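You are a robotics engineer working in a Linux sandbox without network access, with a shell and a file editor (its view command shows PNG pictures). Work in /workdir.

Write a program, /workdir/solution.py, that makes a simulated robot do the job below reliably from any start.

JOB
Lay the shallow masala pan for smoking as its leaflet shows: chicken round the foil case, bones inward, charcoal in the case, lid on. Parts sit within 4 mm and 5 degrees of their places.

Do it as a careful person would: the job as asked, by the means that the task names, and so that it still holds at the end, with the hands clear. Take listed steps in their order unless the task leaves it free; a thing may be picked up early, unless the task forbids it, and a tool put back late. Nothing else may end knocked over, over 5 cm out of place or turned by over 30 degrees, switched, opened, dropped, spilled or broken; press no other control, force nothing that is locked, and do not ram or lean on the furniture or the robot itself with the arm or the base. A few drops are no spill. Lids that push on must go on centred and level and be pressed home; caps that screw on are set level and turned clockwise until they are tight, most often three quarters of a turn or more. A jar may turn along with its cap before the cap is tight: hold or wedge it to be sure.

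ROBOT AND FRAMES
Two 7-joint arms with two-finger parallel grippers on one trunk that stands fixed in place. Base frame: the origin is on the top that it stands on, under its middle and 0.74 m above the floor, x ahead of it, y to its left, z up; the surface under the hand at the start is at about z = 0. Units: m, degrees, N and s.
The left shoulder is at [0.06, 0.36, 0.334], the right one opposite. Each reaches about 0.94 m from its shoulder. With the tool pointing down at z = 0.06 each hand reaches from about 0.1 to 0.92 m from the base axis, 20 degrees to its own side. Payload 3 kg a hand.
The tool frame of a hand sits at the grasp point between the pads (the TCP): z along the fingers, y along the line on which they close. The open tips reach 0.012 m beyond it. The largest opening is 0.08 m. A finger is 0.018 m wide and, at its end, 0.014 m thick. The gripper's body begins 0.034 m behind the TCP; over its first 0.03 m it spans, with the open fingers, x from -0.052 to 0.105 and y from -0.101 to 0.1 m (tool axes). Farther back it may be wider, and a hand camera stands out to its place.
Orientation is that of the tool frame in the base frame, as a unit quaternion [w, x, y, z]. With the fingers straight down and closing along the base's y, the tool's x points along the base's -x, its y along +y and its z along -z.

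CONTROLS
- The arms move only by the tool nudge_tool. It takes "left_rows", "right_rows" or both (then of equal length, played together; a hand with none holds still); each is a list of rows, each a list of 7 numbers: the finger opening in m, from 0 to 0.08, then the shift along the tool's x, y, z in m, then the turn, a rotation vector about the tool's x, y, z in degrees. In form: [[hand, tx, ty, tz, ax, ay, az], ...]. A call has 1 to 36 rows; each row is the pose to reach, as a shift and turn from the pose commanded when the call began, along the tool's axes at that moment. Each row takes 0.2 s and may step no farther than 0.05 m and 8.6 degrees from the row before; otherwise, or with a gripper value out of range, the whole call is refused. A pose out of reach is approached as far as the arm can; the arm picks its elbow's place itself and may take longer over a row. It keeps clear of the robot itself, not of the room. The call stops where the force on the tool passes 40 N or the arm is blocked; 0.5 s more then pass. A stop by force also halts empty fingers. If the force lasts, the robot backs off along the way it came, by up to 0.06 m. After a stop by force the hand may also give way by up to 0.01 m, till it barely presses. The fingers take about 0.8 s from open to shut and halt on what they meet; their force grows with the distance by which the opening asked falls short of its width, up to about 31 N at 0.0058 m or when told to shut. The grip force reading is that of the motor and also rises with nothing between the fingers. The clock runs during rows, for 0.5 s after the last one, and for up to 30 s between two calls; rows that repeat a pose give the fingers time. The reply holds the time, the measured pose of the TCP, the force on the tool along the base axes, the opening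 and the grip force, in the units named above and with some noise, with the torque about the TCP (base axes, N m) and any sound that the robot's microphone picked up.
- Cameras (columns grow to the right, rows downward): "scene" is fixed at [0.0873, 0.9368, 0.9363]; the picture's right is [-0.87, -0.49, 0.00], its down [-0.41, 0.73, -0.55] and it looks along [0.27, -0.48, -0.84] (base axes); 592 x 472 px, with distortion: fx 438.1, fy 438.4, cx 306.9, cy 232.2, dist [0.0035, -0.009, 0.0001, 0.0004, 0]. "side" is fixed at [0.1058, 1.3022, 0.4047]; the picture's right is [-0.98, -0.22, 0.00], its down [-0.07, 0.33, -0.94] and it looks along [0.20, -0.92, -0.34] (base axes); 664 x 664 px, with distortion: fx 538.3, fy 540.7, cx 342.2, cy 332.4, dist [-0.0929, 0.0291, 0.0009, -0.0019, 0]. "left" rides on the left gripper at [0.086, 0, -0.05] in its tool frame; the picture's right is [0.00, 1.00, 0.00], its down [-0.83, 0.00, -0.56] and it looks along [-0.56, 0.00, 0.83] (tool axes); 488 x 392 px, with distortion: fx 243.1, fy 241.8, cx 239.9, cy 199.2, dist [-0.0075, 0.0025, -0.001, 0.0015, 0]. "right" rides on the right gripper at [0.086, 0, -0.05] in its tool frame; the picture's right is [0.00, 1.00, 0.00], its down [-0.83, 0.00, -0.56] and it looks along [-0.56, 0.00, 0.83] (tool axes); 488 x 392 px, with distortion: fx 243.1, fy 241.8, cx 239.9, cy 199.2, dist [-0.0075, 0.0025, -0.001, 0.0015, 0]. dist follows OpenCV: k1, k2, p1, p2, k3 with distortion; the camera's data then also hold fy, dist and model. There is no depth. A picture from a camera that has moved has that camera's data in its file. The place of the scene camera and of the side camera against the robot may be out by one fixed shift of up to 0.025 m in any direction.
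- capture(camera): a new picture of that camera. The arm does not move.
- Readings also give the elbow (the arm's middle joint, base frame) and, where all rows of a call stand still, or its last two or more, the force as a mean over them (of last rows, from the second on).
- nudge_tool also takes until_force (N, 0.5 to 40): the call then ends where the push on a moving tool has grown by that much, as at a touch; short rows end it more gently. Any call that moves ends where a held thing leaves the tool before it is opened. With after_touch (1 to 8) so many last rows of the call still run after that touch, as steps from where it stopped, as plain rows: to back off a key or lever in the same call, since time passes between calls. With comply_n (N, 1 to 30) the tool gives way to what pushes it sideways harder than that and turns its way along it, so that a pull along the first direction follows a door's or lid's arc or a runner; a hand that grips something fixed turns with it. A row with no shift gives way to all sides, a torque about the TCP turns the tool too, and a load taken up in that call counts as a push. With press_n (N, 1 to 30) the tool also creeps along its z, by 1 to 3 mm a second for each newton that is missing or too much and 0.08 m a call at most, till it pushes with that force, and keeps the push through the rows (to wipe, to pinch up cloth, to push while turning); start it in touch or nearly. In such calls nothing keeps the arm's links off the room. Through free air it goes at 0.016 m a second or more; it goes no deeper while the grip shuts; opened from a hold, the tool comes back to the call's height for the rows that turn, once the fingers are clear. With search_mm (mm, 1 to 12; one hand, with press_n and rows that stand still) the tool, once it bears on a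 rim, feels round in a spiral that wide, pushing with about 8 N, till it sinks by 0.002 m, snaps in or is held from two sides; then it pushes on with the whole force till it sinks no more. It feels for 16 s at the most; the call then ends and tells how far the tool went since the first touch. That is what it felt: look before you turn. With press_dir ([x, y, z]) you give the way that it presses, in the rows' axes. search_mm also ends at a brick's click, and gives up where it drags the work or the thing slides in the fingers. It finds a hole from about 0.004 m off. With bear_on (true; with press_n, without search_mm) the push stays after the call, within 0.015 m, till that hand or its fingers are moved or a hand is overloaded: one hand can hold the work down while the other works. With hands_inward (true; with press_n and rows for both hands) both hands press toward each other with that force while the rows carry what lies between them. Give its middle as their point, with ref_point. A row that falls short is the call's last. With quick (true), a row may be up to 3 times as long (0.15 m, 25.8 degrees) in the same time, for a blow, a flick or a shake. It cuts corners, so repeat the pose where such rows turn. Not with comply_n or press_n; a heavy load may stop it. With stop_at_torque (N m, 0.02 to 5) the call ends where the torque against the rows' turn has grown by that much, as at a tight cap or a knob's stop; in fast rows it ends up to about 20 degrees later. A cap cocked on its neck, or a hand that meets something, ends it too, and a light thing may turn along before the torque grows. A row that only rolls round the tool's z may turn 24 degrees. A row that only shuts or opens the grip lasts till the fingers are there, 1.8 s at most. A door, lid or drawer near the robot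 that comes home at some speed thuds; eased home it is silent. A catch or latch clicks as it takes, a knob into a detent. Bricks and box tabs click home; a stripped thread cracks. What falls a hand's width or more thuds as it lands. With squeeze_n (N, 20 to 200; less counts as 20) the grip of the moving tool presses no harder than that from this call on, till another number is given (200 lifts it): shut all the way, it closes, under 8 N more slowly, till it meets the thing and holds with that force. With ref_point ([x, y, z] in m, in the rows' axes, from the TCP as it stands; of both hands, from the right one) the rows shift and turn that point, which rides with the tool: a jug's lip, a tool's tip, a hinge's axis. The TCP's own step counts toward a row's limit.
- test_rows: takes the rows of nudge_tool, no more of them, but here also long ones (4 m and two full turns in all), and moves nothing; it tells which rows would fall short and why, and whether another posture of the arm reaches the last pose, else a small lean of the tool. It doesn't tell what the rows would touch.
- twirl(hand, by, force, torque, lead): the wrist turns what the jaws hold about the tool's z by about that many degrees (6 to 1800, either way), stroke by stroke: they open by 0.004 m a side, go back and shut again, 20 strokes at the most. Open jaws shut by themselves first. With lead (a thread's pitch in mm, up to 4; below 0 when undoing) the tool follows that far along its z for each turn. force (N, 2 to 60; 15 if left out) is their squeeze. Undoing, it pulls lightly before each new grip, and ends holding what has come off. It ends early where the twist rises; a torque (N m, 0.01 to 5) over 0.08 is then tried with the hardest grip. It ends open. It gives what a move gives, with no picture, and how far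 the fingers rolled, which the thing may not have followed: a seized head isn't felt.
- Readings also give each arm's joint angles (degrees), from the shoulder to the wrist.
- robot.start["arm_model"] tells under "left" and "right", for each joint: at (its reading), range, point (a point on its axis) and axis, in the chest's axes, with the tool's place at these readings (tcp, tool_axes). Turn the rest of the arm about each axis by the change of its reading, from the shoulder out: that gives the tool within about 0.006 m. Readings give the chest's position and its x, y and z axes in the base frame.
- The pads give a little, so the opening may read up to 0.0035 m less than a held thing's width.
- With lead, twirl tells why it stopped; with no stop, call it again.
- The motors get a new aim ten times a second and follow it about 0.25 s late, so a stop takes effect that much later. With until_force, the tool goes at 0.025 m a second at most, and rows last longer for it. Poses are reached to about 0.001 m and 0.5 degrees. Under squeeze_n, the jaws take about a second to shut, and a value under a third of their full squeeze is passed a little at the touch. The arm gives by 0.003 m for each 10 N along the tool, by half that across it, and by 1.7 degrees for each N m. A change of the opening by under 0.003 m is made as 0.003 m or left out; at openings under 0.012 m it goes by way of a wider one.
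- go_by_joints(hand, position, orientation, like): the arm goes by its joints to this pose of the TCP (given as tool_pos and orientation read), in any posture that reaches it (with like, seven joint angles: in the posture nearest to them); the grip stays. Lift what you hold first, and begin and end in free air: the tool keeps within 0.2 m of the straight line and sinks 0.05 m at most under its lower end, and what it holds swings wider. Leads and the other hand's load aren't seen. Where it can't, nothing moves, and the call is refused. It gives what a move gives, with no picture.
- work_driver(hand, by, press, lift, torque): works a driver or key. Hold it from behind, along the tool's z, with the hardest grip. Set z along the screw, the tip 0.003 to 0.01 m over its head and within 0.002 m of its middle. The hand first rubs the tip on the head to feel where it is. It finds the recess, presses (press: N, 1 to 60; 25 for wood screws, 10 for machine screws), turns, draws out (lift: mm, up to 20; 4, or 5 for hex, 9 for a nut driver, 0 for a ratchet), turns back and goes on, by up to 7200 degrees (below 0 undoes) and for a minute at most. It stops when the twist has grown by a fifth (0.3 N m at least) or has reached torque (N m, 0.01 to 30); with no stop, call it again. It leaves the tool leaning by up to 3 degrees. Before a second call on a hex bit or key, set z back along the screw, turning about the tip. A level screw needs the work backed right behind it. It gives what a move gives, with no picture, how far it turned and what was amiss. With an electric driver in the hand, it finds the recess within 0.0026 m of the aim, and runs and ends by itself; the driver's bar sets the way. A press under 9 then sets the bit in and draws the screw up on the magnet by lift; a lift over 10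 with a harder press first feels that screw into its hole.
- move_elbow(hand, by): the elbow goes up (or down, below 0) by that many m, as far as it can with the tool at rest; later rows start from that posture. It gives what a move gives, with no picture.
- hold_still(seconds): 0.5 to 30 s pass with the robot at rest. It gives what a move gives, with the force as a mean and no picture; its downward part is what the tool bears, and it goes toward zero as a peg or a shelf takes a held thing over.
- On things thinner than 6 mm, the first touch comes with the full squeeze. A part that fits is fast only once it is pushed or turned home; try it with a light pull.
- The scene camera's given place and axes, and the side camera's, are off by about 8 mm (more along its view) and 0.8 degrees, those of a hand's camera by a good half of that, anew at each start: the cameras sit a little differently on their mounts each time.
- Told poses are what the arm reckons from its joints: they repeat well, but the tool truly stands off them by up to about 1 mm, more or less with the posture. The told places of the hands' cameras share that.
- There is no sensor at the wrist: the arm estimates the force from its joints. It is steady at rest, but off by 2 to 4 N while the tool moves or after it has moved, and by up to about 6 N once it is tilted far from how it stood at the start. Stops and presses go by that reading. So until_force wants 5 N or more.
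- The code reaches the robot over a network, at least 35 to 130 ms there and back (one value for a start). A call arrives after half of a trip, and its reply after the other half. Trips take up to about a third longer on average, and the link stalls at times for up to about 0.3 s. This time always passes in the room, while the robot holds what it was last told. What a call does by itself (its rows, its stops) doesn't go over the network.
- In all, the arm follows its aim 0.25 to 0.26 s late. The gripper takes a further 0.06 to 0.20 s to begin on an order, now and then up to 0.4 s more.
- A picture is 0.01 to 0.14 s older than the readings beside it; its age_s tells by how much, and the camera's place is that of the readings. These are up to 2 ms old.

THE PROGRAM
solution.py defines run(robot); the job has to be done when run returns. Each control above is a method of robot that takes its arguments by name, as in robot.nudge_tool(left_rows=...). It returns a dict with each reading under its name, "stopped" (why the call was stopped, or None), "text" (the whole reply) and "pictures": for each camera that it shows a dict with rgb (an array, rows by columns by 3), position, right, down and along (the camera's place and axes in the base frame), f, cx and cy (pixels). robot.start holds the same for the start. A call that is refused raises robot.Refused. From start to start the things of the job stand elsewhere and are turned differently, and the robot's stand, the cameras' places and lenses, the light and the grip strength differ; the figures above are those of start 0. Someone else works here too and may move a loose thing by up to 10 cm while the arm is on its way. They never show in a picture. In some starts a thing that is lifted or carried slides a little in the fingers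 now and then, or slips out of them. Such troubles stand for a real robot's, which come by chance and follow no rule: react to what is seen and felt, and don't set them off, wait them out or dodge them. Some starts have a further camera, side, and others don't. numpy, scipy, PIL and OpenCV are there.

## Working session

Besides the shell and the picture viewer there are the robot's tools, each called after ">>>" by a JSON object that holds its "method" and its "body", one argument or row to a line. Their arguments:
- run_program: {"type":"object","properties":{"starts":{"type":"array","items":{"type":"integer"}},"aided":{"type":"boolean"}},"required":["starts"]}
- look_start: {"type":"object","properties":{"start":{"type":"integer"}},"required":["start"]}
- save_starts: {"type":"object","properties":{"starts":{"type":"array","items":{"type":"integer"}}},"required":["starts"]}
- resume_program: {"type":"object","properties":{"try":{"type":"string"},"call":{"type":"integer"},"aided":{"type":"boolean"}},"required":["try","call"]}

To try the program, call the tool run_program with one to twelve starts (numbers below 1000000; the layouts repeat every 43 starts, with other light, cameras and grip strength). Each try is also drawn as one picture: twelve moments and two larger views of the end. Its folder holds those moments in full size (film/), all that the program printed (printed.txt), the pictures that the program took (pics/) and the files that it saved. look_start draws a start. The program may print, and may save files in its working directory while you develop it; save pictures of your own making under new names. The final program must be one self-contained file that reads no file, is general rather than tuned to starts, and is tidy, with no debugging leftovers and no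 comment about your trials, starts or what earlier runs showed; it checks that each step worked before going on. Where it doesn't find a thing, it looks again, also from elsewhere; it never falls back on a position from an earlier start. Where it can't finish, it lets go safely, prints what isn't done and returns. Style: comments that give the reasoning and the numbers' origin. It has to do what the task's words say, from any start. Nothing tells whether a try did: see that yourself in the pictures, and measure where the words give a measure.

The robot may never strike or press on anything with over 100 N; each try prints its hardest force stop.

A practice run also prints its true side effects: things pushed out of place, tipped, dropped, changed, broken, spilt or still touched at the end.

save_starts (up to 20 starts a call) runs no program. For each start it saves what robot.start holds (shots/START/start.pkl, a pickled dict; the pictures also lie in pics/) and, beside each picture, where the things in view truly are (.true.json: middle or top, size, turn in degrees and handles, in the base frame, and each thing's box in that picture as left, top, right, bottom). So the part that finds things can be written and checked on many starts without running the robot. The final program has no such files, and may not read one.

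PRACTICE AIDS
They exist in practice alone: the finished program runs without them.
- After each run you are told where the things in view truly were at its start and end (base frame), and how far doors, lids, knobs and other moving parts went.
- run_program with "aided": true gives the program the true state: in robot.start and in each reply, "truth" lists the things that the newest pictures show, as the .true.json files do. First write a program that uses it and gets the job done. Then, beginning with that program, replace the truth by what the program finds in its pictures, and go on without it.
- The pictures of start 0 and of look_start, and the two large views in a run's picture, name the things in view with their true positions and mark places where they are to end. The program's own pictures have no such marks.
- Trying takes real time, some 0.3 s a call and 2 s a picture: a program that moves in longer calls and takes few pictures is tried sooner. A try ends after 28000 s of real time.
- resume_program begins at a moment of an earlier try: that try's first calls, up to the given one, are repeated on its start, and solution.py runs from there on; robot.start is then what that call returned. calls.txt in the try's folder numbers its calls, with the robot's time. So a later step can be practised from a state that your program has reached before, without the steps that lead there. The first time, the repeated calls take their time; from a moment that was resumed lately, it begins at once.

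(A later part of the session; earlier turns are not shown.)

```bash
cd /workdir && cat src/30_* src/31_* src/32_*
```

```text
# ---------------------------------------------------------------- pictures

def sample(image, pixels):
    """The image at pixels (n, m, 2), interpolated; zero outside."""
    return cv2.remap(image, pixels.astype(np.float32), None, cv2.INTER_LINEAR)


def hand_in_view(tool, width):
    """Corners of the gripper's body and of its fingers' tips and roots, with a millimetre to spare."""
    body = [(x, y, z) for x in (0, 0.033) for y in (-0.06, 0.06) for z in (-0.034, -0.05)]
    fingers = [[(x, side * (width / 2 + y), z) for x in (-0.0095, 0.0095) for y, z in profile]
               for side in (-1, 1)
               for profile in ([(0.0, 0.0105), (0.0135, 0.0105), (0.018, -0.01), (0.0, -0.01)],
                               [(0.007, -0.008), (0.018, -0.008), (0.032, -0.05), (0.015, -0.05)])]
    return [tool(corners) for corners in [body, *fingers]]


class Picture:
    """A picture with its camera. mount is the camera's true pose in its told one."""

    def __init__(self, data, mount=Pose(), hand=()):
        self.rgb = np.asarray(data["rgb"], np.float32)
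        self.told = Pose(data["position"], np.array([data["right"], data["down"], data["along"]]).T)
        self.pose = self.told @ mount
        self.K = np.array([[data["f"], 0, data["cx"]], [0, data.get("fy", data["f"]), data["cy"]], [0, 0, 1]])
        self.dist = np.array(data.get("dist", [0.0] * 5), float)
        self.hand = self.mask(hand)
        self.clear = np.pad(1 - self.hand[3:-3, 3:-3], 3)

    def mask(self, parts):
        """1 where any of these convex parts shows."""
        mask = np.zeros(self.rgb.shape[:2], np.float32)
        for part in parts:
            corners = cv2.convexHull(np.clip(self.project(part), -5000, 5000).astype(np.float32))
            cv2.fillConvexPoly(mask, np.round(corners * 16).astype(np.int32), 1, shift=4)
        return mask

    def project(self, points):
        """Pixels (..., 2) of points in the base frame; far outside for those behind or beside it."""
        local = self.pose.inv()(points)
        x, y = np.moveaxis(local[..., :2] / np.maximum(local[..., 2:], 1e-4), -1, 0)
        k1, k2, p1, p2, k3 = self.dist
        r2 = np.minimum(x * x + y * y, 2.0)
        gain = 1 + r2 * (k1 + r2 * (k2 + r2 * k3))
        x, y = (x * gain + 2 * p1 * x * y + p2 * (r2 + 2 * x * x),
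                y * gain + 2 * p2 * x * y + p1 * (r2 + 2 * y * y))
        return np.stack([x * self.K[0, 0] + self.K[0, 2], y * self.K[1, 1] + self.K[1, 2]], -1)

    def rays(self, pixels):
        """Unit directions (n, 3) of pixels, in the camera's own axes."""
        plane = cv2.undistortPoints(np.asarray(pixels, float).reshape(-1, 1, 2), self.K, self.dist)[:, 0]
        rays = np.c_[plane, np.ones(len(plane))]
        return rays / np.linalg.norm(rays, axis=1, keepdims=True)

    def at(self, image, points):
        """An image of this picture's size at points (n, 3) of the base frame."""
        return sample(image, self.project(points)[:, None])[:, 0]

    def sees(self, points):
        """Which points lie in the picture and not behind the hand."""
        return self.at(self.clear, points) > 0.99

    @cached_property
    def edges(self):
        """Each edge's direction as (cos 2a, sin 2a), scaled by how it stands out nearby.

        So a faint edge in the hand's shadow counts about as much as a bright one. Red against
        blue is a fourth channel: it marks the marinade's border, and no shadow changes it.
        """
        logs = np.log(cv2.GaussianBlur(self.rgb, (0, 0), 0.8) + 12)
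        gy, gx = np.gradient(np.dstack([logs, 1.5 * (logs[..., 0] - logs[..., 2])]), axis=(0, 1))
        strength = np.sqrt((gx * gx + gy * gy).sum(2))
        scale = strength * (cv2.GaussianBlur(strength, (0, 0), 3) + np.median(strength)) + 1e-9
        return np.dstack([(gx * gx - gy * gy).sum(2), 2 * (gx * gy).sum(2)]) * (self.clear / scale)[..., None]


def on_level(camera, rays, z):
    rays = rays @ camera.R.T
    return camera.p + rays * (z - camera.p[2]) / np.minimum(rays[:, 2:], -1e-3)


class Shape:
    """A thing's looks in its own frame: convex parts, and closed lines that show as edges."""

    def __init__(self, parts=(), lines=()):
        self.parts, self.lines = list(parts), list(lines)
        self.size = np.abs(np.vstack(self.parts + self.lines)[:, :2]).max()

    @cached_property
    def points(self):
        """Points all over it, some 4 mm apart."""
        cloud = [(part[:, None] + part) / 2 for part in self.parts]
        cloud += [np.linspace(line, np.roll(line, -1, 0), 60) for line in self.lines]
        return thinned(np.vstack([points.reshape(-1, 3) for points in cloud]), 0.004)

    def outline(self, picture, pose):
        """Points on the outline in this picture, and the edge's direction at each as in Picture.edges."""
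        hulls = [part[cv2.convexHull(picture.project(pose(part)).astype(np.float32), returnPoints=False)[:, 0]]
                 for part in self.parts]
        points, angles = [], []
        for loop in hulls + self.lines:
            sides = np.diff(picture.project(pose(np.vstack([loop, loop[:1]]))), axis=0)
            run = np.r_[0, np.cumsum(np.minimum(np.hypot(*sides.T), 300))]
            at = np.interp(np.linspace(0, run[-1], int(min(run[-1] / 1.5, 150)), endpoint=False), run, range(len(run)))
            i = at.astype(int)
            points.append(loop[i] + (np.roll(loop, -1, 0) - loop)[i] * (at - i)[:, None])
            angles.append(2 * np.arctan2(sides[i, 0], -sides[i, 1]))
        points, angles = np.vstack(points), np.concatenate(angles)
        shown = picture.sees(pose(points))
        if len(self.parts) > 1:
            inner = cv2.erode(picture.mask([pose(part) for part in self.parts]), np.ones((3, 3)))
            shown &= picture.at(inner, pose(points)) < 0.5
        return points[shown], np.c_[np.cos(angles), np.sin(angles)][shown]

    def match(self, pictures, pose, steps=np.zeros((1, 6)), blur=0.0):
        """How well the outline lies on edges, for the pose nudged by each step.

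        About 1 where the thing is, about 0 elsewhere. blur (m) widens the edges.
        """
        turns = (Rotation.from_rotvec(steps[:, 3:]).as_matrix() @ pose.R).transpose(0, 2, 1)
        total, count = np.zeros(len(steps)), 0
        for picture in pictures:
            points, directions = self.outline(picture, pose)
            sigma = blur * picture.K[0, 0] / np.linalg.norm(pose.p - picture.pose.p)
            edges = cv2.GaussianBlur(picture.edges, (0, 0), sigma) if sigma > 0.7 else picture.edges
            for some in np.array_split(np.arange(len(steps)), len(steps) // 2000 + 1) if len(points) else ():
                placed = points @ turns[some] + (pose.p + steps[some, :3])[:, None]
                total[some] += (sample(edges, picture.project(placed)) * directions).sum((1, 2))
            count += len(points)
        return total / max(count, 30)

    def fit(self, pictures, pose, ways, rounds=4):
        """The best match, and its pose, within some steps (k, 6) each way of the given pose."""
        travels = np.linalg.norm(ways[:, :3], axis=1) + 0.7 * self.size * np.linalg.norm(ways[:, 3:], axis=1)
        most, least = (8, 3) if len(ways) < 4 else (4, 2)
        counts = np.clip(travels / 0.0015, least, most).astype(int)
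        ways, blur = ways / counts[:, None], 0.35 * (travels / counts).max()
        for _ in range(rounds):
            steps = np.stack(np.meshgrid(*[np.arange(-n, n + 1) for n in counts]), -1).reshape(-1, len(ways)) @ ways
            matches = self.match(pictures, pose, steps, blur)
            pose = pose.nudged(steps[np.argmax(matches)])
            ways, blur, counts = ways / 2.5, blur / 2.5, [least] * len(ways)
        return float(matches.max()), pose


def sliding(shift, degrees=0.0, lift=0.0):
    """The ways in which a thing on a level surface may be off."""
    ways = np.diag([shift, shift, lift, 0, 0, np.radians(degrees)])
    return ways[ways.any(1)]


# ---------------------------------------------------------------- the things' shapes

def lofted(sections):
    """Convex parts between elliptic sections along x: (x, middle y, middle z, half y, half z) in mm."""
    ring = circle(1, 0, 16)[:, [2, 0, 1]]
    rings = [([x, y, z] + ring * [0, ry, rz]) / 1000 for x, y, z, ry, rz in sections]
    return [np.vstack(pair) for pair in zip(rings, rings[1:])]


def tube(radius, path):
    ball = radius * np.vstack([circle(np.cos(a), np.sin(a), 12) for a in np.radians([-70, -35, 0, 35, 70])])
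    return [np.vstack([ball + a, ball + b]) for a, b in zip(path, path[1:])]


# Measured from the things' silhouettes, in mm about the middle of each.
# A drumstick lies along x with its bone toward -x.
DRUMSTICK = Shape(lofted([
    (-38.3, 0.6, -7.5, 3.5, 3.4), (-36.5, 0.6, -7.3, 6.6, 6.0), (-32, 0.7, -7, 8.9, 7.4), (-26, 0.6, -7, 6.7, 6.0),
    (-21, -0.2, -6.1, 4.8, 4.6), (-12, -1.2, -4, 9.1, 8.4), (0, 0.2, -3.1, 14.4, 11.6), (10, -0.2, -0.8, 15.2, 16.2),
    (18, 0.1, -0.3, 17.7, 15.4), (26, -0.1, -1.8, 15.3, 13.3), (32, -0.5, -1.3, 11.6, 10.2),
    (36, -0.8, -0.7, 7.1, 5.0), (38.7, -0.5, -1.1, 1.7, 0.8)]))
CHUNK = Shape([np.array([
    (24.1, -2.5, -10.4), (-22.8, 9.9, 9.5), (-18.3, -18.6, 5.2), (-9.8, 17.1, -13.7), (1.2, 5.8, 16.7),
    (-24, -4.1, -11.8), (11, -17.8, 1.1), (18.4, 15.3, 4.5), (2, -7.9, -15.5), (-20.1, -13.5, 11.8),
    (-12.8, 19.5, 0.9), (-20.9, 16.9, -9.8), (18.8, 16.6, -14), (16.2, -12.5, -16.1), (-23.9, -10.1, 2.5),
    (-15.5, -13.5, -15.6), (-24.6, 11.4, -11), (-17, -10, 13.7), (3.2, -17.7, -12.2), (-5.1, 14.6, 12),
    (18.8, -9.6, 9.5), (20.9, 10.5, 0.8)]) / 1000])
# The charcoal as it is to stand, its long side upright.
CHARCOAL = Shape([np.array([
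    (12.8, 11.8, 16.5), (-13.7, 8.8, -16.9), (-14, -7.6, 17), (13.2, -2.1, -15.6), (13.1, -10.4, 16.4),
    (-12.3, -11.1, 0.9), (-3.2, 11.9, 16.1), (13, 10.5, -1.7), (8.1, -8.5, -4), (-13.2, 6.2, 4.8),
    (-0.8, -9.6, -16.2), (12.5, 7.4, -16.9), (-3, 4.4, 17.7), (12.6, -6.7, 0.4), (8.7, 12.4, -0.8),
    (12.9, 11.1, -13.1), (-13.3, 11.7, -7.9), (1.9, -11.5, 16.2)]) / 1000])
# The round things count from the middle of their foot.
CASE = Shape(lines=[circle(0.032, 0.028, 60), circle(0.0205, 0.003, 60)])
LID = Shape(lines=[circle(0.125, 0.009, 120), circle(0.112, 0.013, 120), circle(0.0185, 0.056, 30)])
RIM_RADIUS, RIM_HEIGHT = 0.120, 0.0732      # the inner edge of the pan's bright rim
RIM = Shape(lines=[circle(RIM_RADIUS, RIM_HEIGHT, 150)])
HANDLES = Shape([part * [side, 1, 1] for side in (-1, 1) for part in tube(0.0055, [
    (0.126, 0.0352, 0.057), (0.149, 0.0322, 0.057), (0.158, 0.027, 0.057), (0.1615, 0.016, 0.057),
    (0.1615, -0.016, 0.057), (0.158, -0.027, 0.057), (0.149, -0.0322, 0.057), (0.126, -0.0352, 0.057)])])
TRAY = Shape(lines=[np.vstack([np.roll(circle(0.012, 0.011, 24), -6 * i, 0)[:7] + (0.142 * x, 0.0995 * y, 0)
                               for i, (x, y) in enumerate([(1, 1), (-1, 1), (-1, -1), (1, -1)])])])
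LEAFLET = Shape(lines=[np.array([(0, -0.21, 0.002), (0, 0.21, 0.002), (0.153, 0.21, 0.265), (0.153, -0.21, 0.265)])])


# ---------------------------------------------------------------- the pan's rim as a gauge

def rim_rays(picture, middle, reach):
    """Rays to where the pan's dark inside meets its bright rim, sought so far (m) about a guess."""
    offsets = np.arange(-reach, reach, 0.0002)
    points = np.r_[middle[:2], RIM_HEIGHT] + circle(1, 0, 120)[:, None] * (RIM_RADIUS + offsets)[:, None]
    pixels = picture.project(points)
    # Masala and marinade have next to no blue; steel has.
    blue = ndimage.gaussian_filter1d(sample(np.ascontiguousarray(picture.rgb[..., 2]), pixels), 2, axis=1)
    rise = np.gradient(blue, axis=1) / (np.minimum.accumulate(blue, axis=1) + 25)
    # The first steep rise outward: the rim's outer edge may rise again to a bright top.
    steep = (rise > 0.5 * rise.max(1, keepdims=True)) & (rise >= np.roll(rise, -1, 1)) & (rise >= np.roll(rise, 1, 1))
    found = pixels[np.arange(len(pixels)), steep.argmax(1)]
    good = sample(picture.clear, pixels).all(1) & (blue.max(1) > 1.8 * blue.min(1) + 8)
    return picture.rays(found[good]) if good.any() else np.zeros((0, 3))


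def rim_misfit(camera, rays, middle):
    """How far the rays pass the rim, in pixels or thereabouts."""
    points = on_level(camera, rays, RIM_HEIGHT)
    return (np.hypot(*(points[:, :2] - middle).T) - RIM_RADIUS) * 240 / np.linalg.norm(points - camera.p, axis=1)


def calibrate(pictures, middle):
    """The camera's mount and the pan's middle, from pictures of the rim taken from several sides."""
    unknowns = np.r_[np.zeros(6), middle[:2]]
    for reach in (0.02, 0.006, 0.003):
        for picture in pictures:
            picture.pose = picture.told @ Pose().nudged(unknowns[:6])
        rays = [rim_rays(picture, unknowns[6:], reach) for picture in pictures]

        def misfit(x):
            mount = Pose().nudged(x[:6])
            # The mount is said to be off by some 4 mm and 0.4 degrees.
            return np.concatenate([rim_misfit(p.told @ mount, r, x[6:]) for p, r in zip(pictures, rays)]
                                  + [x[:6] / [0.003, 0.003, 0.006, 0.005, 0.005, 0.005]])
        result = least_squares(misfit, unknowns, loss="soft_l1", f_scale=0.3, x_scale=0.001)
        unknowns = result.x
    if np.median(np.abs(result.fun)) > 0.5:
        raise Setback("the pictures of the pan don't agree")
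    return Pose().nudged(unknowns[:6]), unknowns[6:]


# ---------------------------------------------------------------- spotting things in a picture

def patch(picture, middle, reach, spacing):
    """Points (n, m, 3) round a middle, and which of them show and are within reach on the top."""
    x, y = np.meshgrid(*[np.arange(-reach, reach, spacing)] * 2)
    grid = middle + np.dstack([x, y, 0 * x])
    shown = sample(picture.clear, picture.project(grid)) > 0
    return grid, shown & (np.hypot(x, y) < reach) & (grid[..., 0] > 0.03) & (grid[..., 0] < WALL_X)


def peaks(values, least, apart):
    """Where a map has its separate maxima above a least value, the highest first."""
    rows, columns = np.nonzero((values == ndimage.maximum_filter(values, 2 * apart + 1)) & (values > least))
    kept = []
    for spot in sorted(zip(rows, columns), key=lambda spot: -values[spot]):
        if all(np.hypot(*np.subtract(spot, other)) > apart for other in kept):
            kept.append(spot)
    return kept


def best_first(fits):
    return sorted(fits, key=lambda fit: -fit[0])


def sweep(shape, picture, middle, reach, rests, turn=0, spacing=0.004):
    """Matches and poses, the best first, of a shape anywhere within reach of a middle.

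    rests are the ways in which it may lie there; turn is the step between the headings
    to try, or 0 for a round thing.
    """
    poses = [flat(*middle, yaw) @ rest for rest in rests for yaw in range(0, 360, turn or 360)]
    grid, inside = patch(picture, middle, reach, spacing)
    steps = np.pad(grid[inside] - middle, ((0, 0), (0, 3)))
    matches = np.zeros((*inside.shape, len(poses)), np.float32)
    for i, pose in enumerate(poses):
        matches[inside, i] = shape.match([picture], pose, steps, 0.35 * spacing)
    # The coarse grid can't tell a thing from its likeness turned about, so several ways are refined.
    matches = ndimage.maximum_filter(matches, (3, 3, 1))
    return best_first(
        best_first(shape.fit([picture], poses[i].shifted(grid[spot] - middle), sliding(2 * spacing, 0.7 * turn), 3)
                   for i in np.argsort(-matches[spot])[:4])[0]
        for spot in peaks(ndimage.gaussian_filter(matches.max(2), 0.7), 0.1, 5)[:20])


def dark_spots(picture, middle, reach):
    """The contrasts and places of black things about 0.03 across."""
    grid, inside = patch(picture, middle, reach, 0.002)
    brightness = ndimage.uniform_filter(sample(picture.rgb.max(2), picture.project(grid)), 5) + 5
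    # Two thirds of the surroundings must be brighter: that rules out the corners of larger dark things.
    around = [np.roll(brightness, step[:2].round().astype(int), (0, 1)) for step in circle(15, 0, 12)]
    contrast = np.sort(around, axis=0)[4] / brightness * ndimage.binary_erosion(inside, iterations=5)
    return [(contrast[spot], Pose(grid[spot])) for spot in peaks(contrast, 1.6, 12)]


def leaflets(pictures):
    """The poses of the leaflets along the wall: the middle of each one's lower edge."""
    ways = np.array([[0.03, 0, 0, 0, 0, 0], [0, 0.03, 0, 0, 0, 0], [0, 0, 0, 0, 0, np.radians(5)]])
    found = []
    for match, pose in best_first(LEAFLET.fit(pictures, flat(0.53, y, 0), ways) for y in np.arange(-0.7, 1.0, 0.05)):
        if match > 1.0 and all(abs(pose.p[1] - other.p[1]) > 0.42 for other in found):
            found.append(pose)
    return found
```

```bash
cd /workdir && cat src/40_* src/41_*
```

```text
# ---------------------------------------------------------------- the things

MASALA, TRAY_FLOOR, CASE_FLOOR = 0.008, 0.004, 0.003    # how high they lift what lies on them

Grip = namedtuple("Grip", "pose width")     # the tool in the thing's frame; the width between the pads


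def resting(shape, turns):
    """The shape turned in each of these ways, with its lowest point at z = 0."""
    return [Pose([0, 0, -(shape.points @ R[2]).min()], R) for R in turns]


class Thing:
    """A loose thing, and where it was last seen."""

    rests = [Pose()]    # the ways in which it may lie on a level surface
    usual = 1           # so many of them come about unless it is dropped
    turn = 0            # degrees between the headings to try in a search; 0 for a round thing
    spacing = 0.004     # and m between the places
    widths = ()         # between the pads, along its x, y and z

    def __init__(self):
        self.pose = None

    @property
    def points(self):
        return self.pose(self.shape.points)

    @property
    def upright(self):
        return self.pose.R[2, 2] > 0.9

    def sweep(self, picture, middle, reach, rests=None):
        return sweep(self.shape, picture, middle, reach, rests or self.rests[:self.usual], self.turn, self.spacing)

    def hints(self, picture, middle):
        """Where it may be in a picture from afar: scores and poses."""
        return self.sweep(picture, middle, 0.5)

    def looks_right(self, picture, pose):
        return True

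    def settlings(self):
        """The poses into which it may settle where it is."""
        return [self.pose]

    def grips(self):
        """The grips by which it can be laid in its place."""
        return []

    def plain_grips(self):
        """Grips across each of its level axes, with the finger tips 3 to 6 mm above what it lies on."""
        point = [*self.pose.p[:2], self.points[:, 2].min() + 0.0185]
        return [Grip(self.pose.inv() @ Pose(point, pointing_down(heading(axis) + side, lean)), width)
                for lean in (0, 20, -20, 35, -35) for axis, width in zip(self.pose.R.T, self.widths)
                if abs(axis[2]) < 0.5 and width < 0.07 for side in (90, -90)]

    def turning_up(self):
        """A grip for a quarter turn that brings its top up (or sideways first), and how it then rests.

        The hand leans over the end that goes up, so that it is clear of the surface before and after.
        """
        rising = self.pose.R[:, 2] if self.pose.R[2, 2] > -0.5 else self.pose.R[:, 0]
        frame = flat(*self.pose.p, heading(rising))
        length, _, height = frame.inv()(self.points).max(0)
        tool = frame @ Pose([length - 0.006, 0, height - 0.0055], pointing_down(180, 54))
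        width = self.widths[np.argmax(np.abs(frame.R[:, 1] @ self.pose.R))]
        turned = rot_y(np.degrees(np.arcsin(rising[2])) - 90) @ frame.R.T @ self.pose.R
        return Grip(self.pose.inv() @ tool, width), resting(self.shape, [turned])[0]


class Pan(Thing):
    name, shape = "pan", RIM

    @property
    def points(self):
        return self.pose(np.vstack([RIM.points, circle(0.127, 0.075, 150), HANDLES.points]))

    def holds(self, point):
        return apart(point, self.pose.p) < RIM_RADIUS


class Tray(Thing):
    name, shape, turn, spacing = "tray", TRAY, 6, 0.012

    def holds(self, point):
        return (np.abs(self.pose.inv()(point)[:2]) < TRAY.points[:, :2].max(0)).all()


class Lid(Thing):
    name, shape, play = "lid", LID, 0.014

    @property
    def points(self):
        return self.pose(np.vstack([LID.points, circle(0.07, 0.03, 60)]))      # with the glass dome

    def grips(self):
        # By the knob. Near the arm's own column, the hand has to lean away from it.
        return [Grip(Pose([0, 0, 0.05], pointing_down(yaw, lean)), 0.037) for lean in (25, 0) for yaw in HEADINGS]


class Case(Thing):
    name, shape, play = "foil case", CASE, 0.012

    def grips(self):
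        # High on its flared wall; among the chicken, only the finger tips reach down to its rim.
        return [Grip(Pose([0, 0, z], pointing_down(yaw, lean)), 0.062)
                for z, lean in ((0.024, 0), (0.026, 20), (0.026, -20), (0.032, 0)) for yaw in HEADINGS]


class Chicken(Thing):
    turn = 15

    def hints(self, picture, middle):
        return []


class Drumstick(Chicken):
    name, shape, play = "drumstick", DRUMSTICK, 0.008
    rests = [Pose([0, 0, 0.0155])]
    widths = (0.078, 0.030, 0.030)

    def grips(self):
        # Upright, the gripper's body would meet the pan's rim, so the hand leans toward the pan's
        # middle. These clear the rim by 6, 4 and 2 mm; the lesser lean is for where the arm needs it.
        return [Grip(Pose([x, 0, 0.004], pointing_down(0, lean)), 0.030)
                for x, lean in ((-0.001, 42), (-0.002, 35), (0.002, 35))]


class Chunk(Chicken):
    name, shape, play = "chunk", CHUNK, 0.006
    rests = resting(CHUNK, [np.eye(3), rot_x(180), rot_x(90), rot_x(-90), rot_y(90), rot_y(-90)])
    widths = (0.047, 0.037, 0.031)

    def grips(self):
        # As for a drumstick; it lies farther out, so it is held nearer to its inner end.
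        return [Grip(Pose([x, 0, 0.005], pointing_down(0, lean)), 0.037) for x, lean in ((-0.008, 42), (-0.010, 35))]


class Charcoal(Thing):
    name, shape, play, turn = "charcoal", CHARCOAL, 0.009, 15
    # Its foot is uneven: it stands either plumb or tipped by 7 degrees toward TIPS.
    TIPS = np.array([0.75, -0.66, 0.0])
    rests = resting(CHARCOAL, [rot_x(92), np.eye(3), rot_vec(np.radians([5.4, 4.3, 0])),
                               rot_x(-90), rot_y(90), rot_y(-90), rot_x(180)])
    usual = 3
    widths = (0.0265, 0.023, 0.034)

    def hints(self, picture, middle):
        return dark_spots(picture, middle + [0, 0, 0.015], 0.5)

    def looks_right(self, picture, pose):
        brightness = picture.rgb.max(2)
        return np.median(picture.at(brightness, pose(0.6 * CHARCOAL.points))) < 0.6 * np.median(brightness)

    def settlings(self):
        if not self.upright:
            return [self.pose]
        return [Pose(self.pose.p, rot_z(self.pose.yaw) @ rest.R) for rest in self.rests[1:3]]

    def grips(self):
        # By its top, so that the finger tips stay above the case's rim.
        return [Grip(Pose([0, -0.002, 0.0235], self.pose.R.T @ pointing_down(self.pose.yaw + side)), 0.026)
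                for side in (90, 270)]


def around(degrees, radius, rest):
    return flat(0, 0, MASALA, degrees) @ Pose([radius, 0, 0]) @ rest


# The leaflet's steps, with the places in its drawing from above (the pan's handles lie along x).
STEPS = ([(Case, Pose([0, 0, MASALA]))]
         + [(Drumstick, around(degrees, 0.0757, Drumstick.rests[0])) for degrees in (10, 130, 250, 50, 170, 290)]
         + [(Chunk, around(degrees, 0.084, Chunk.rests[0])) for degrees in (90, 210, 330)]
         + [(Charcoal, Pose([0, 0, MASALA + CASE_FLOOR]) @ Charcoal.rests[1])])
LID_SEAT = Pose([0, 0, 0.067])


# ---------------------------------------------------------------- looking

HEADINGS = (180, 135, 225, 90, 270, 45, 315, 0)     # of the hand's camera; toward the robot is easiest
OVERVIEWS = ((0.40, 0.30, 0.62), (0.38, 0.70, 0.55), (0.38, -0.10, 0.55))      # places of the camera
FAR = 0.33              # from here a picture shows 0.2 all round, twice as far as a thing may be moved
# The least match of a thing where it is expected, and where it is not. Chicken on masala
# matches from 0.55 up and bare masala below 0.4; all else stands out more.
SEEN, FOUND = 0.5, 0.8


def easiest(choices, cost, enough=40):
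    """The first choice that costs little enough, else the cheapest, and its cost; None if all are impossible."""
    best, least = None, np.inf
    for choice in choices:
        price = cost(choice)
        if price < least:
            best, least = choice, price
        if least < enough:
            break
    return best, least


def viewing(camera, yaw, elevation):
    """The tool pose that has the camera at a place, looking down so steeply away from the heading yaw."""
    axes = pointing_down(yaw, elevation - 56)       # the camera looks in toward the fingers by 34 degrees
    return Pose(camera - axes @ CAMERA_AT, axes)


class Scene:
    """The things of the job, found and followed with the camera on the working hand."""

    def __init__(self, robot, arm):
        self.robot, self.arm = robot, arm
        self.mount = Pose()
        self.pan, self.tray, self.lid, self.case, self.charcoal = Pan(), Tray(), Lid(), Case(), Charcoal()
        self.chicken = [Drumstick() for _ in range(6)] + [Chunk() for _ in range(3)]
        self.things = [self.pan, self.tray, self.lid, self.case, self.charcoal, *self.chicken]

    # -- what lies where

    def others(self, thing):
        return [other for other in self.things if other is not thing and other.pose is not None]

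    def base(self, thing, point):
        """The pan or the tray, if a thing at this point lies on it."""
        for base in (self.pan, self.tray):
            if base.pose is not None and thing not in (self.pan, self.tray, self.lid) and base.holds(point):
                return base
        return None

    def ground(self, thing, point):
        """The point under this one on which a thing would lie."""
        z = {self.pan: MASALA, self.tray: TRAY_FLOOR, None: 0.0}[self.base(thing, point)]
        if self.case in self.others(thing) and apart(point, self.case.pose.p) < 0.025:
            z += CASE_FLOOR
        return np.array([point[0], point[1], z])

    def put(self, thing, pose):
        """Note a thing's pose; what lies on the pan or the tray goes along with it."""
        for other in [other for other in self.others(thing) if self.base(other, other.pose.p) is thing]:
            other.pose = pose @ thing.pose.inv() @ other.pose
        thing.pose = pose

    def is_free(self, thing, pose, picture):
        """Whether a likeness of the thing is neither a drawing on a leaflet nor another thing."""
        if self.arm.room.hides(pose.p, picture.pose.p):
            return False
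        for other in self.others(thing):
            if thing in (self.pan, self.tray, self.lid):
                taken = 0.2 * (other in (self.pan, self.tray, self.lid))
            else:
                taken = {self.pan: 0, self.tray: 0, self.lid: 0.125, self.case: 0.03 * (thing is not self.charcoal)}.get(other, 0.03)
            if apart(pose.p, other.pose.p) < taken:
                return False
        return True

    # -- pictures

    def picture(self):
        data = self.robot.capture(camera=self.arm.side)["pictures"][self.arm.side]
        return Picture(data, self.mount, hand_in_view(self.arm.pose, self.arm.width))

    def look_at(self, point, distance, elevation=80, headings=HEADINGS):
        """A picture of a point from the first of these sides that the arm reaches with ease."""
        views = [viewing(point + rot_z(yaw) @ rot_y(-elevation) @ [distance, 0, 0], yaw, elevation) for yaw in headings]
        view, _ = easiest(views, lambda view: self.arm.effort([view]), 80)
        if view is None:
            raise Setback("there is no view of %s" % np.round(point, 2))
        self.arm.travel([view])
        return self.picture()

    def look_into_pan(self, distance):
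        return [self.look_at(self.pan.pose.p + [0, 0, 0.025], distance, 78, headings)
                for headings in ((180, 150, 210), (90, 270, 60, 300))]

    def overviews(self):
        pictures = []
        for camera in OVERVIEWS:
            self.arm.travel([viewing(camera, 180, 78)])
            pictures.append(self.picture())
        return pictures

    # -- finding

    def survey(self):
        """Calibrate the camera on the pan, then find the leaflets and all the things."""
        overviews = self.overviews()
        self.find(self.pan, overviews)
        pictures = [self.look_at(self.pan.pose.p + rot_z(yaw) @ [-0.03, 0, RIM_HEIGHT], 0.25, 63, (yaw, yaw + 25, yaw - 25))
                    for yaw in (180, 90, 270)]
        self.mount, middle = calibrate(pictures + overviews[:1], self.pan.pose.p)
        for picture in pictures + overviews:
            picture.pose = picture.told @ self.mount
        self.pan.pose = HANDLES.fit(pictures, flat(*middle, 0, self.pan.pose.yaw), sliding(0, 6))[1]
        self.arm.room.leaflets = leaflets(overviews)
        for thing in (self.lid, self.case, self.charcoal):
            self.find(thing, overviews)
        picture = self.find(self.tray, overviews)
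        self.spot(self.chicken, picture, self.tray.pose.p)
        for piece in self.chicken:
            if piece.pose is None:
                self.find(piece)

    def spot(self, things, picture, middle):
        """Give these things the best matches round a point that no other thing has."""
        kinds = {type(thing): thing for thing in things}.values()
        for _, pose, kind in best_first((match, pose, kind) for kind in kinds
                                        for match, pose in kind.sweep(picture, self.ground(kind, middle), 0.2)
                                        if match > FOUND):
            thing = next((thing for thing in things if type(thing) is type(kind) and thing.pose is None), None)
            if thing and self.is_free(thing, pose, picture) and thing.looks_right(picture, pose):
                thing.pose = pose

    def places_to_look(self, thing, last, overviews):
        """Where it was; then where it seems to be from high above; then everywhere."""
        if last is not None:
            yield last.p
        hints = best_first((score, pose) for picture in overviews or self.overviews()
                           for score, pose in thing.hints(picture, picture.pose.p * [0.9, 1, 0])
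                           if self.is_free(thing, pose, picture))
        yield from [pose.p for _, pose in hints[:4]]
        yield from [base.pose.p for base in (self.tray, self.pan) if base.pose is not None]
        yield from [np.array([x, y, 0]) for y in (0.3, 0.55, 0.05, 0.8, -0.2) for x in (0.52, 0.25)]

    def find(self, thing, overviews=None):
        """Look for a thing till it is found; returns the picture that shows it."""
        last = thing.pose
        if last is not None and self.base(thing, last.p):
            self.find(self.base(thing, last.p))      # that may be what was moved
            last = thing.pose
        for point in self.places_to_look(thing, last, overviews):
            try:
                picture = self.look_at(self.ground(thing, point), FAR)
                likely = [pose for match, pose in thing.sweep(picture, self.ground(thing, point), 0.2)
                          if match > SEEN and self.is_free(thing, pose, picture) and thing.looks_right(picture, pose)]
                for pose in likely[:2]:
                    if self.confirm(thing, pose, picture):
                        return picture
            except Setback:
                continue
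        raise Failed("the %s is nowhere to be seen" % thing.name)

    def confirm(self, thing, pose, far):
        """Look from nearer and from the side: only the thing itself matches in both pictures."""
        ground = self.ground(thing, pose.p)
        if thing in (self.pan, self.tray, self.lid):
            pictures = [far] if apart(far.pose.p, ground) < 0.09 else [self.look_at(ground, FAR)]
            match, pose = thing.shape.fit(pictures, pose, sliding(0.02, 4 * (thing is self.tray), 0.02 * (thing is self.pan)))
            if thing is self.pan:
                pose = HANDLES.fit(pictures, flat(*pose.p, thing.pose.yaw if thing.pose else 0), sliding(0, 88), 5)[1].at_height(0)
            elif thing is self.tray:
                # It looks the same turned about: take the heading nearest to the former one.
                pose = min((pose, pose @ flat(0, 0, 0, 180)), key=lambda pose: pose.gap(thing.pose or Pose())[1])
        else:
            near = self.look_at(ground + [0, 0, 0.015], 0.22, 80 if self.pan.holds(ground) else 58)
            fits = []
            for i, rest in enumerate(thing.rests):
                for _, pose in thing.sweep(near, ground, 0.016, [rest])[:1]:
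                    match, pose = thing.shape.fit([near, far], pose, sliding(0.003, 5 * bool(thing.turn)))
                    fits.append((match * (1 if i < thing.usual else 0.88), pose))
            match, pose = best_first(fits + [(0, pose)])[0]
        found = match > (SEEN if thing in self.chicken and self.pan.holds(ground) else FOUND)
        if found:
            self.put(thing, pose)
        return found

    def see(self, thing, pictures, shift, degrees):
        """Refine a thing's pose; it must be about where it is thought to be."""
        ways = sliding(shift, degrees * bool(thing.turn))
        match, pose = best_first(thing.shape.fit(pictures, pose, ways) for pose in thing.settlings())[0]
        if match < SEEN:
            raise Setback("it is not where it was")
        # Seen only from low down, a millimetre of error in height would pass for two along the view.
        sight = pictures[-1].pose.p - pose.p
        along = rot_z(heading(sight))[:, 0]
        thing.pose = pose.shifted(along * (along @ (thing.pose.p - pose.p)) * (sight[2] < 1.2 * along @ sight))

    def check(self, base, picture):
        """Whether the pan or the tray still stands where it did; if not, it is looked for."""
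        match, pose = base.shape.fit([picture], base.pose, sliding(0.008))
        if match > FOUND and apart(pose.p, base.pose.p) < (0.0025 if base is self.pan else 0.008):
            # One picture errs by half a millimetre, so it is weighed against the earlier ones.
            self.put(base, base.pose.shifted(0.4 * (pose.p - base.pose.p)))
            return True
        self.find(base)
        return False
```

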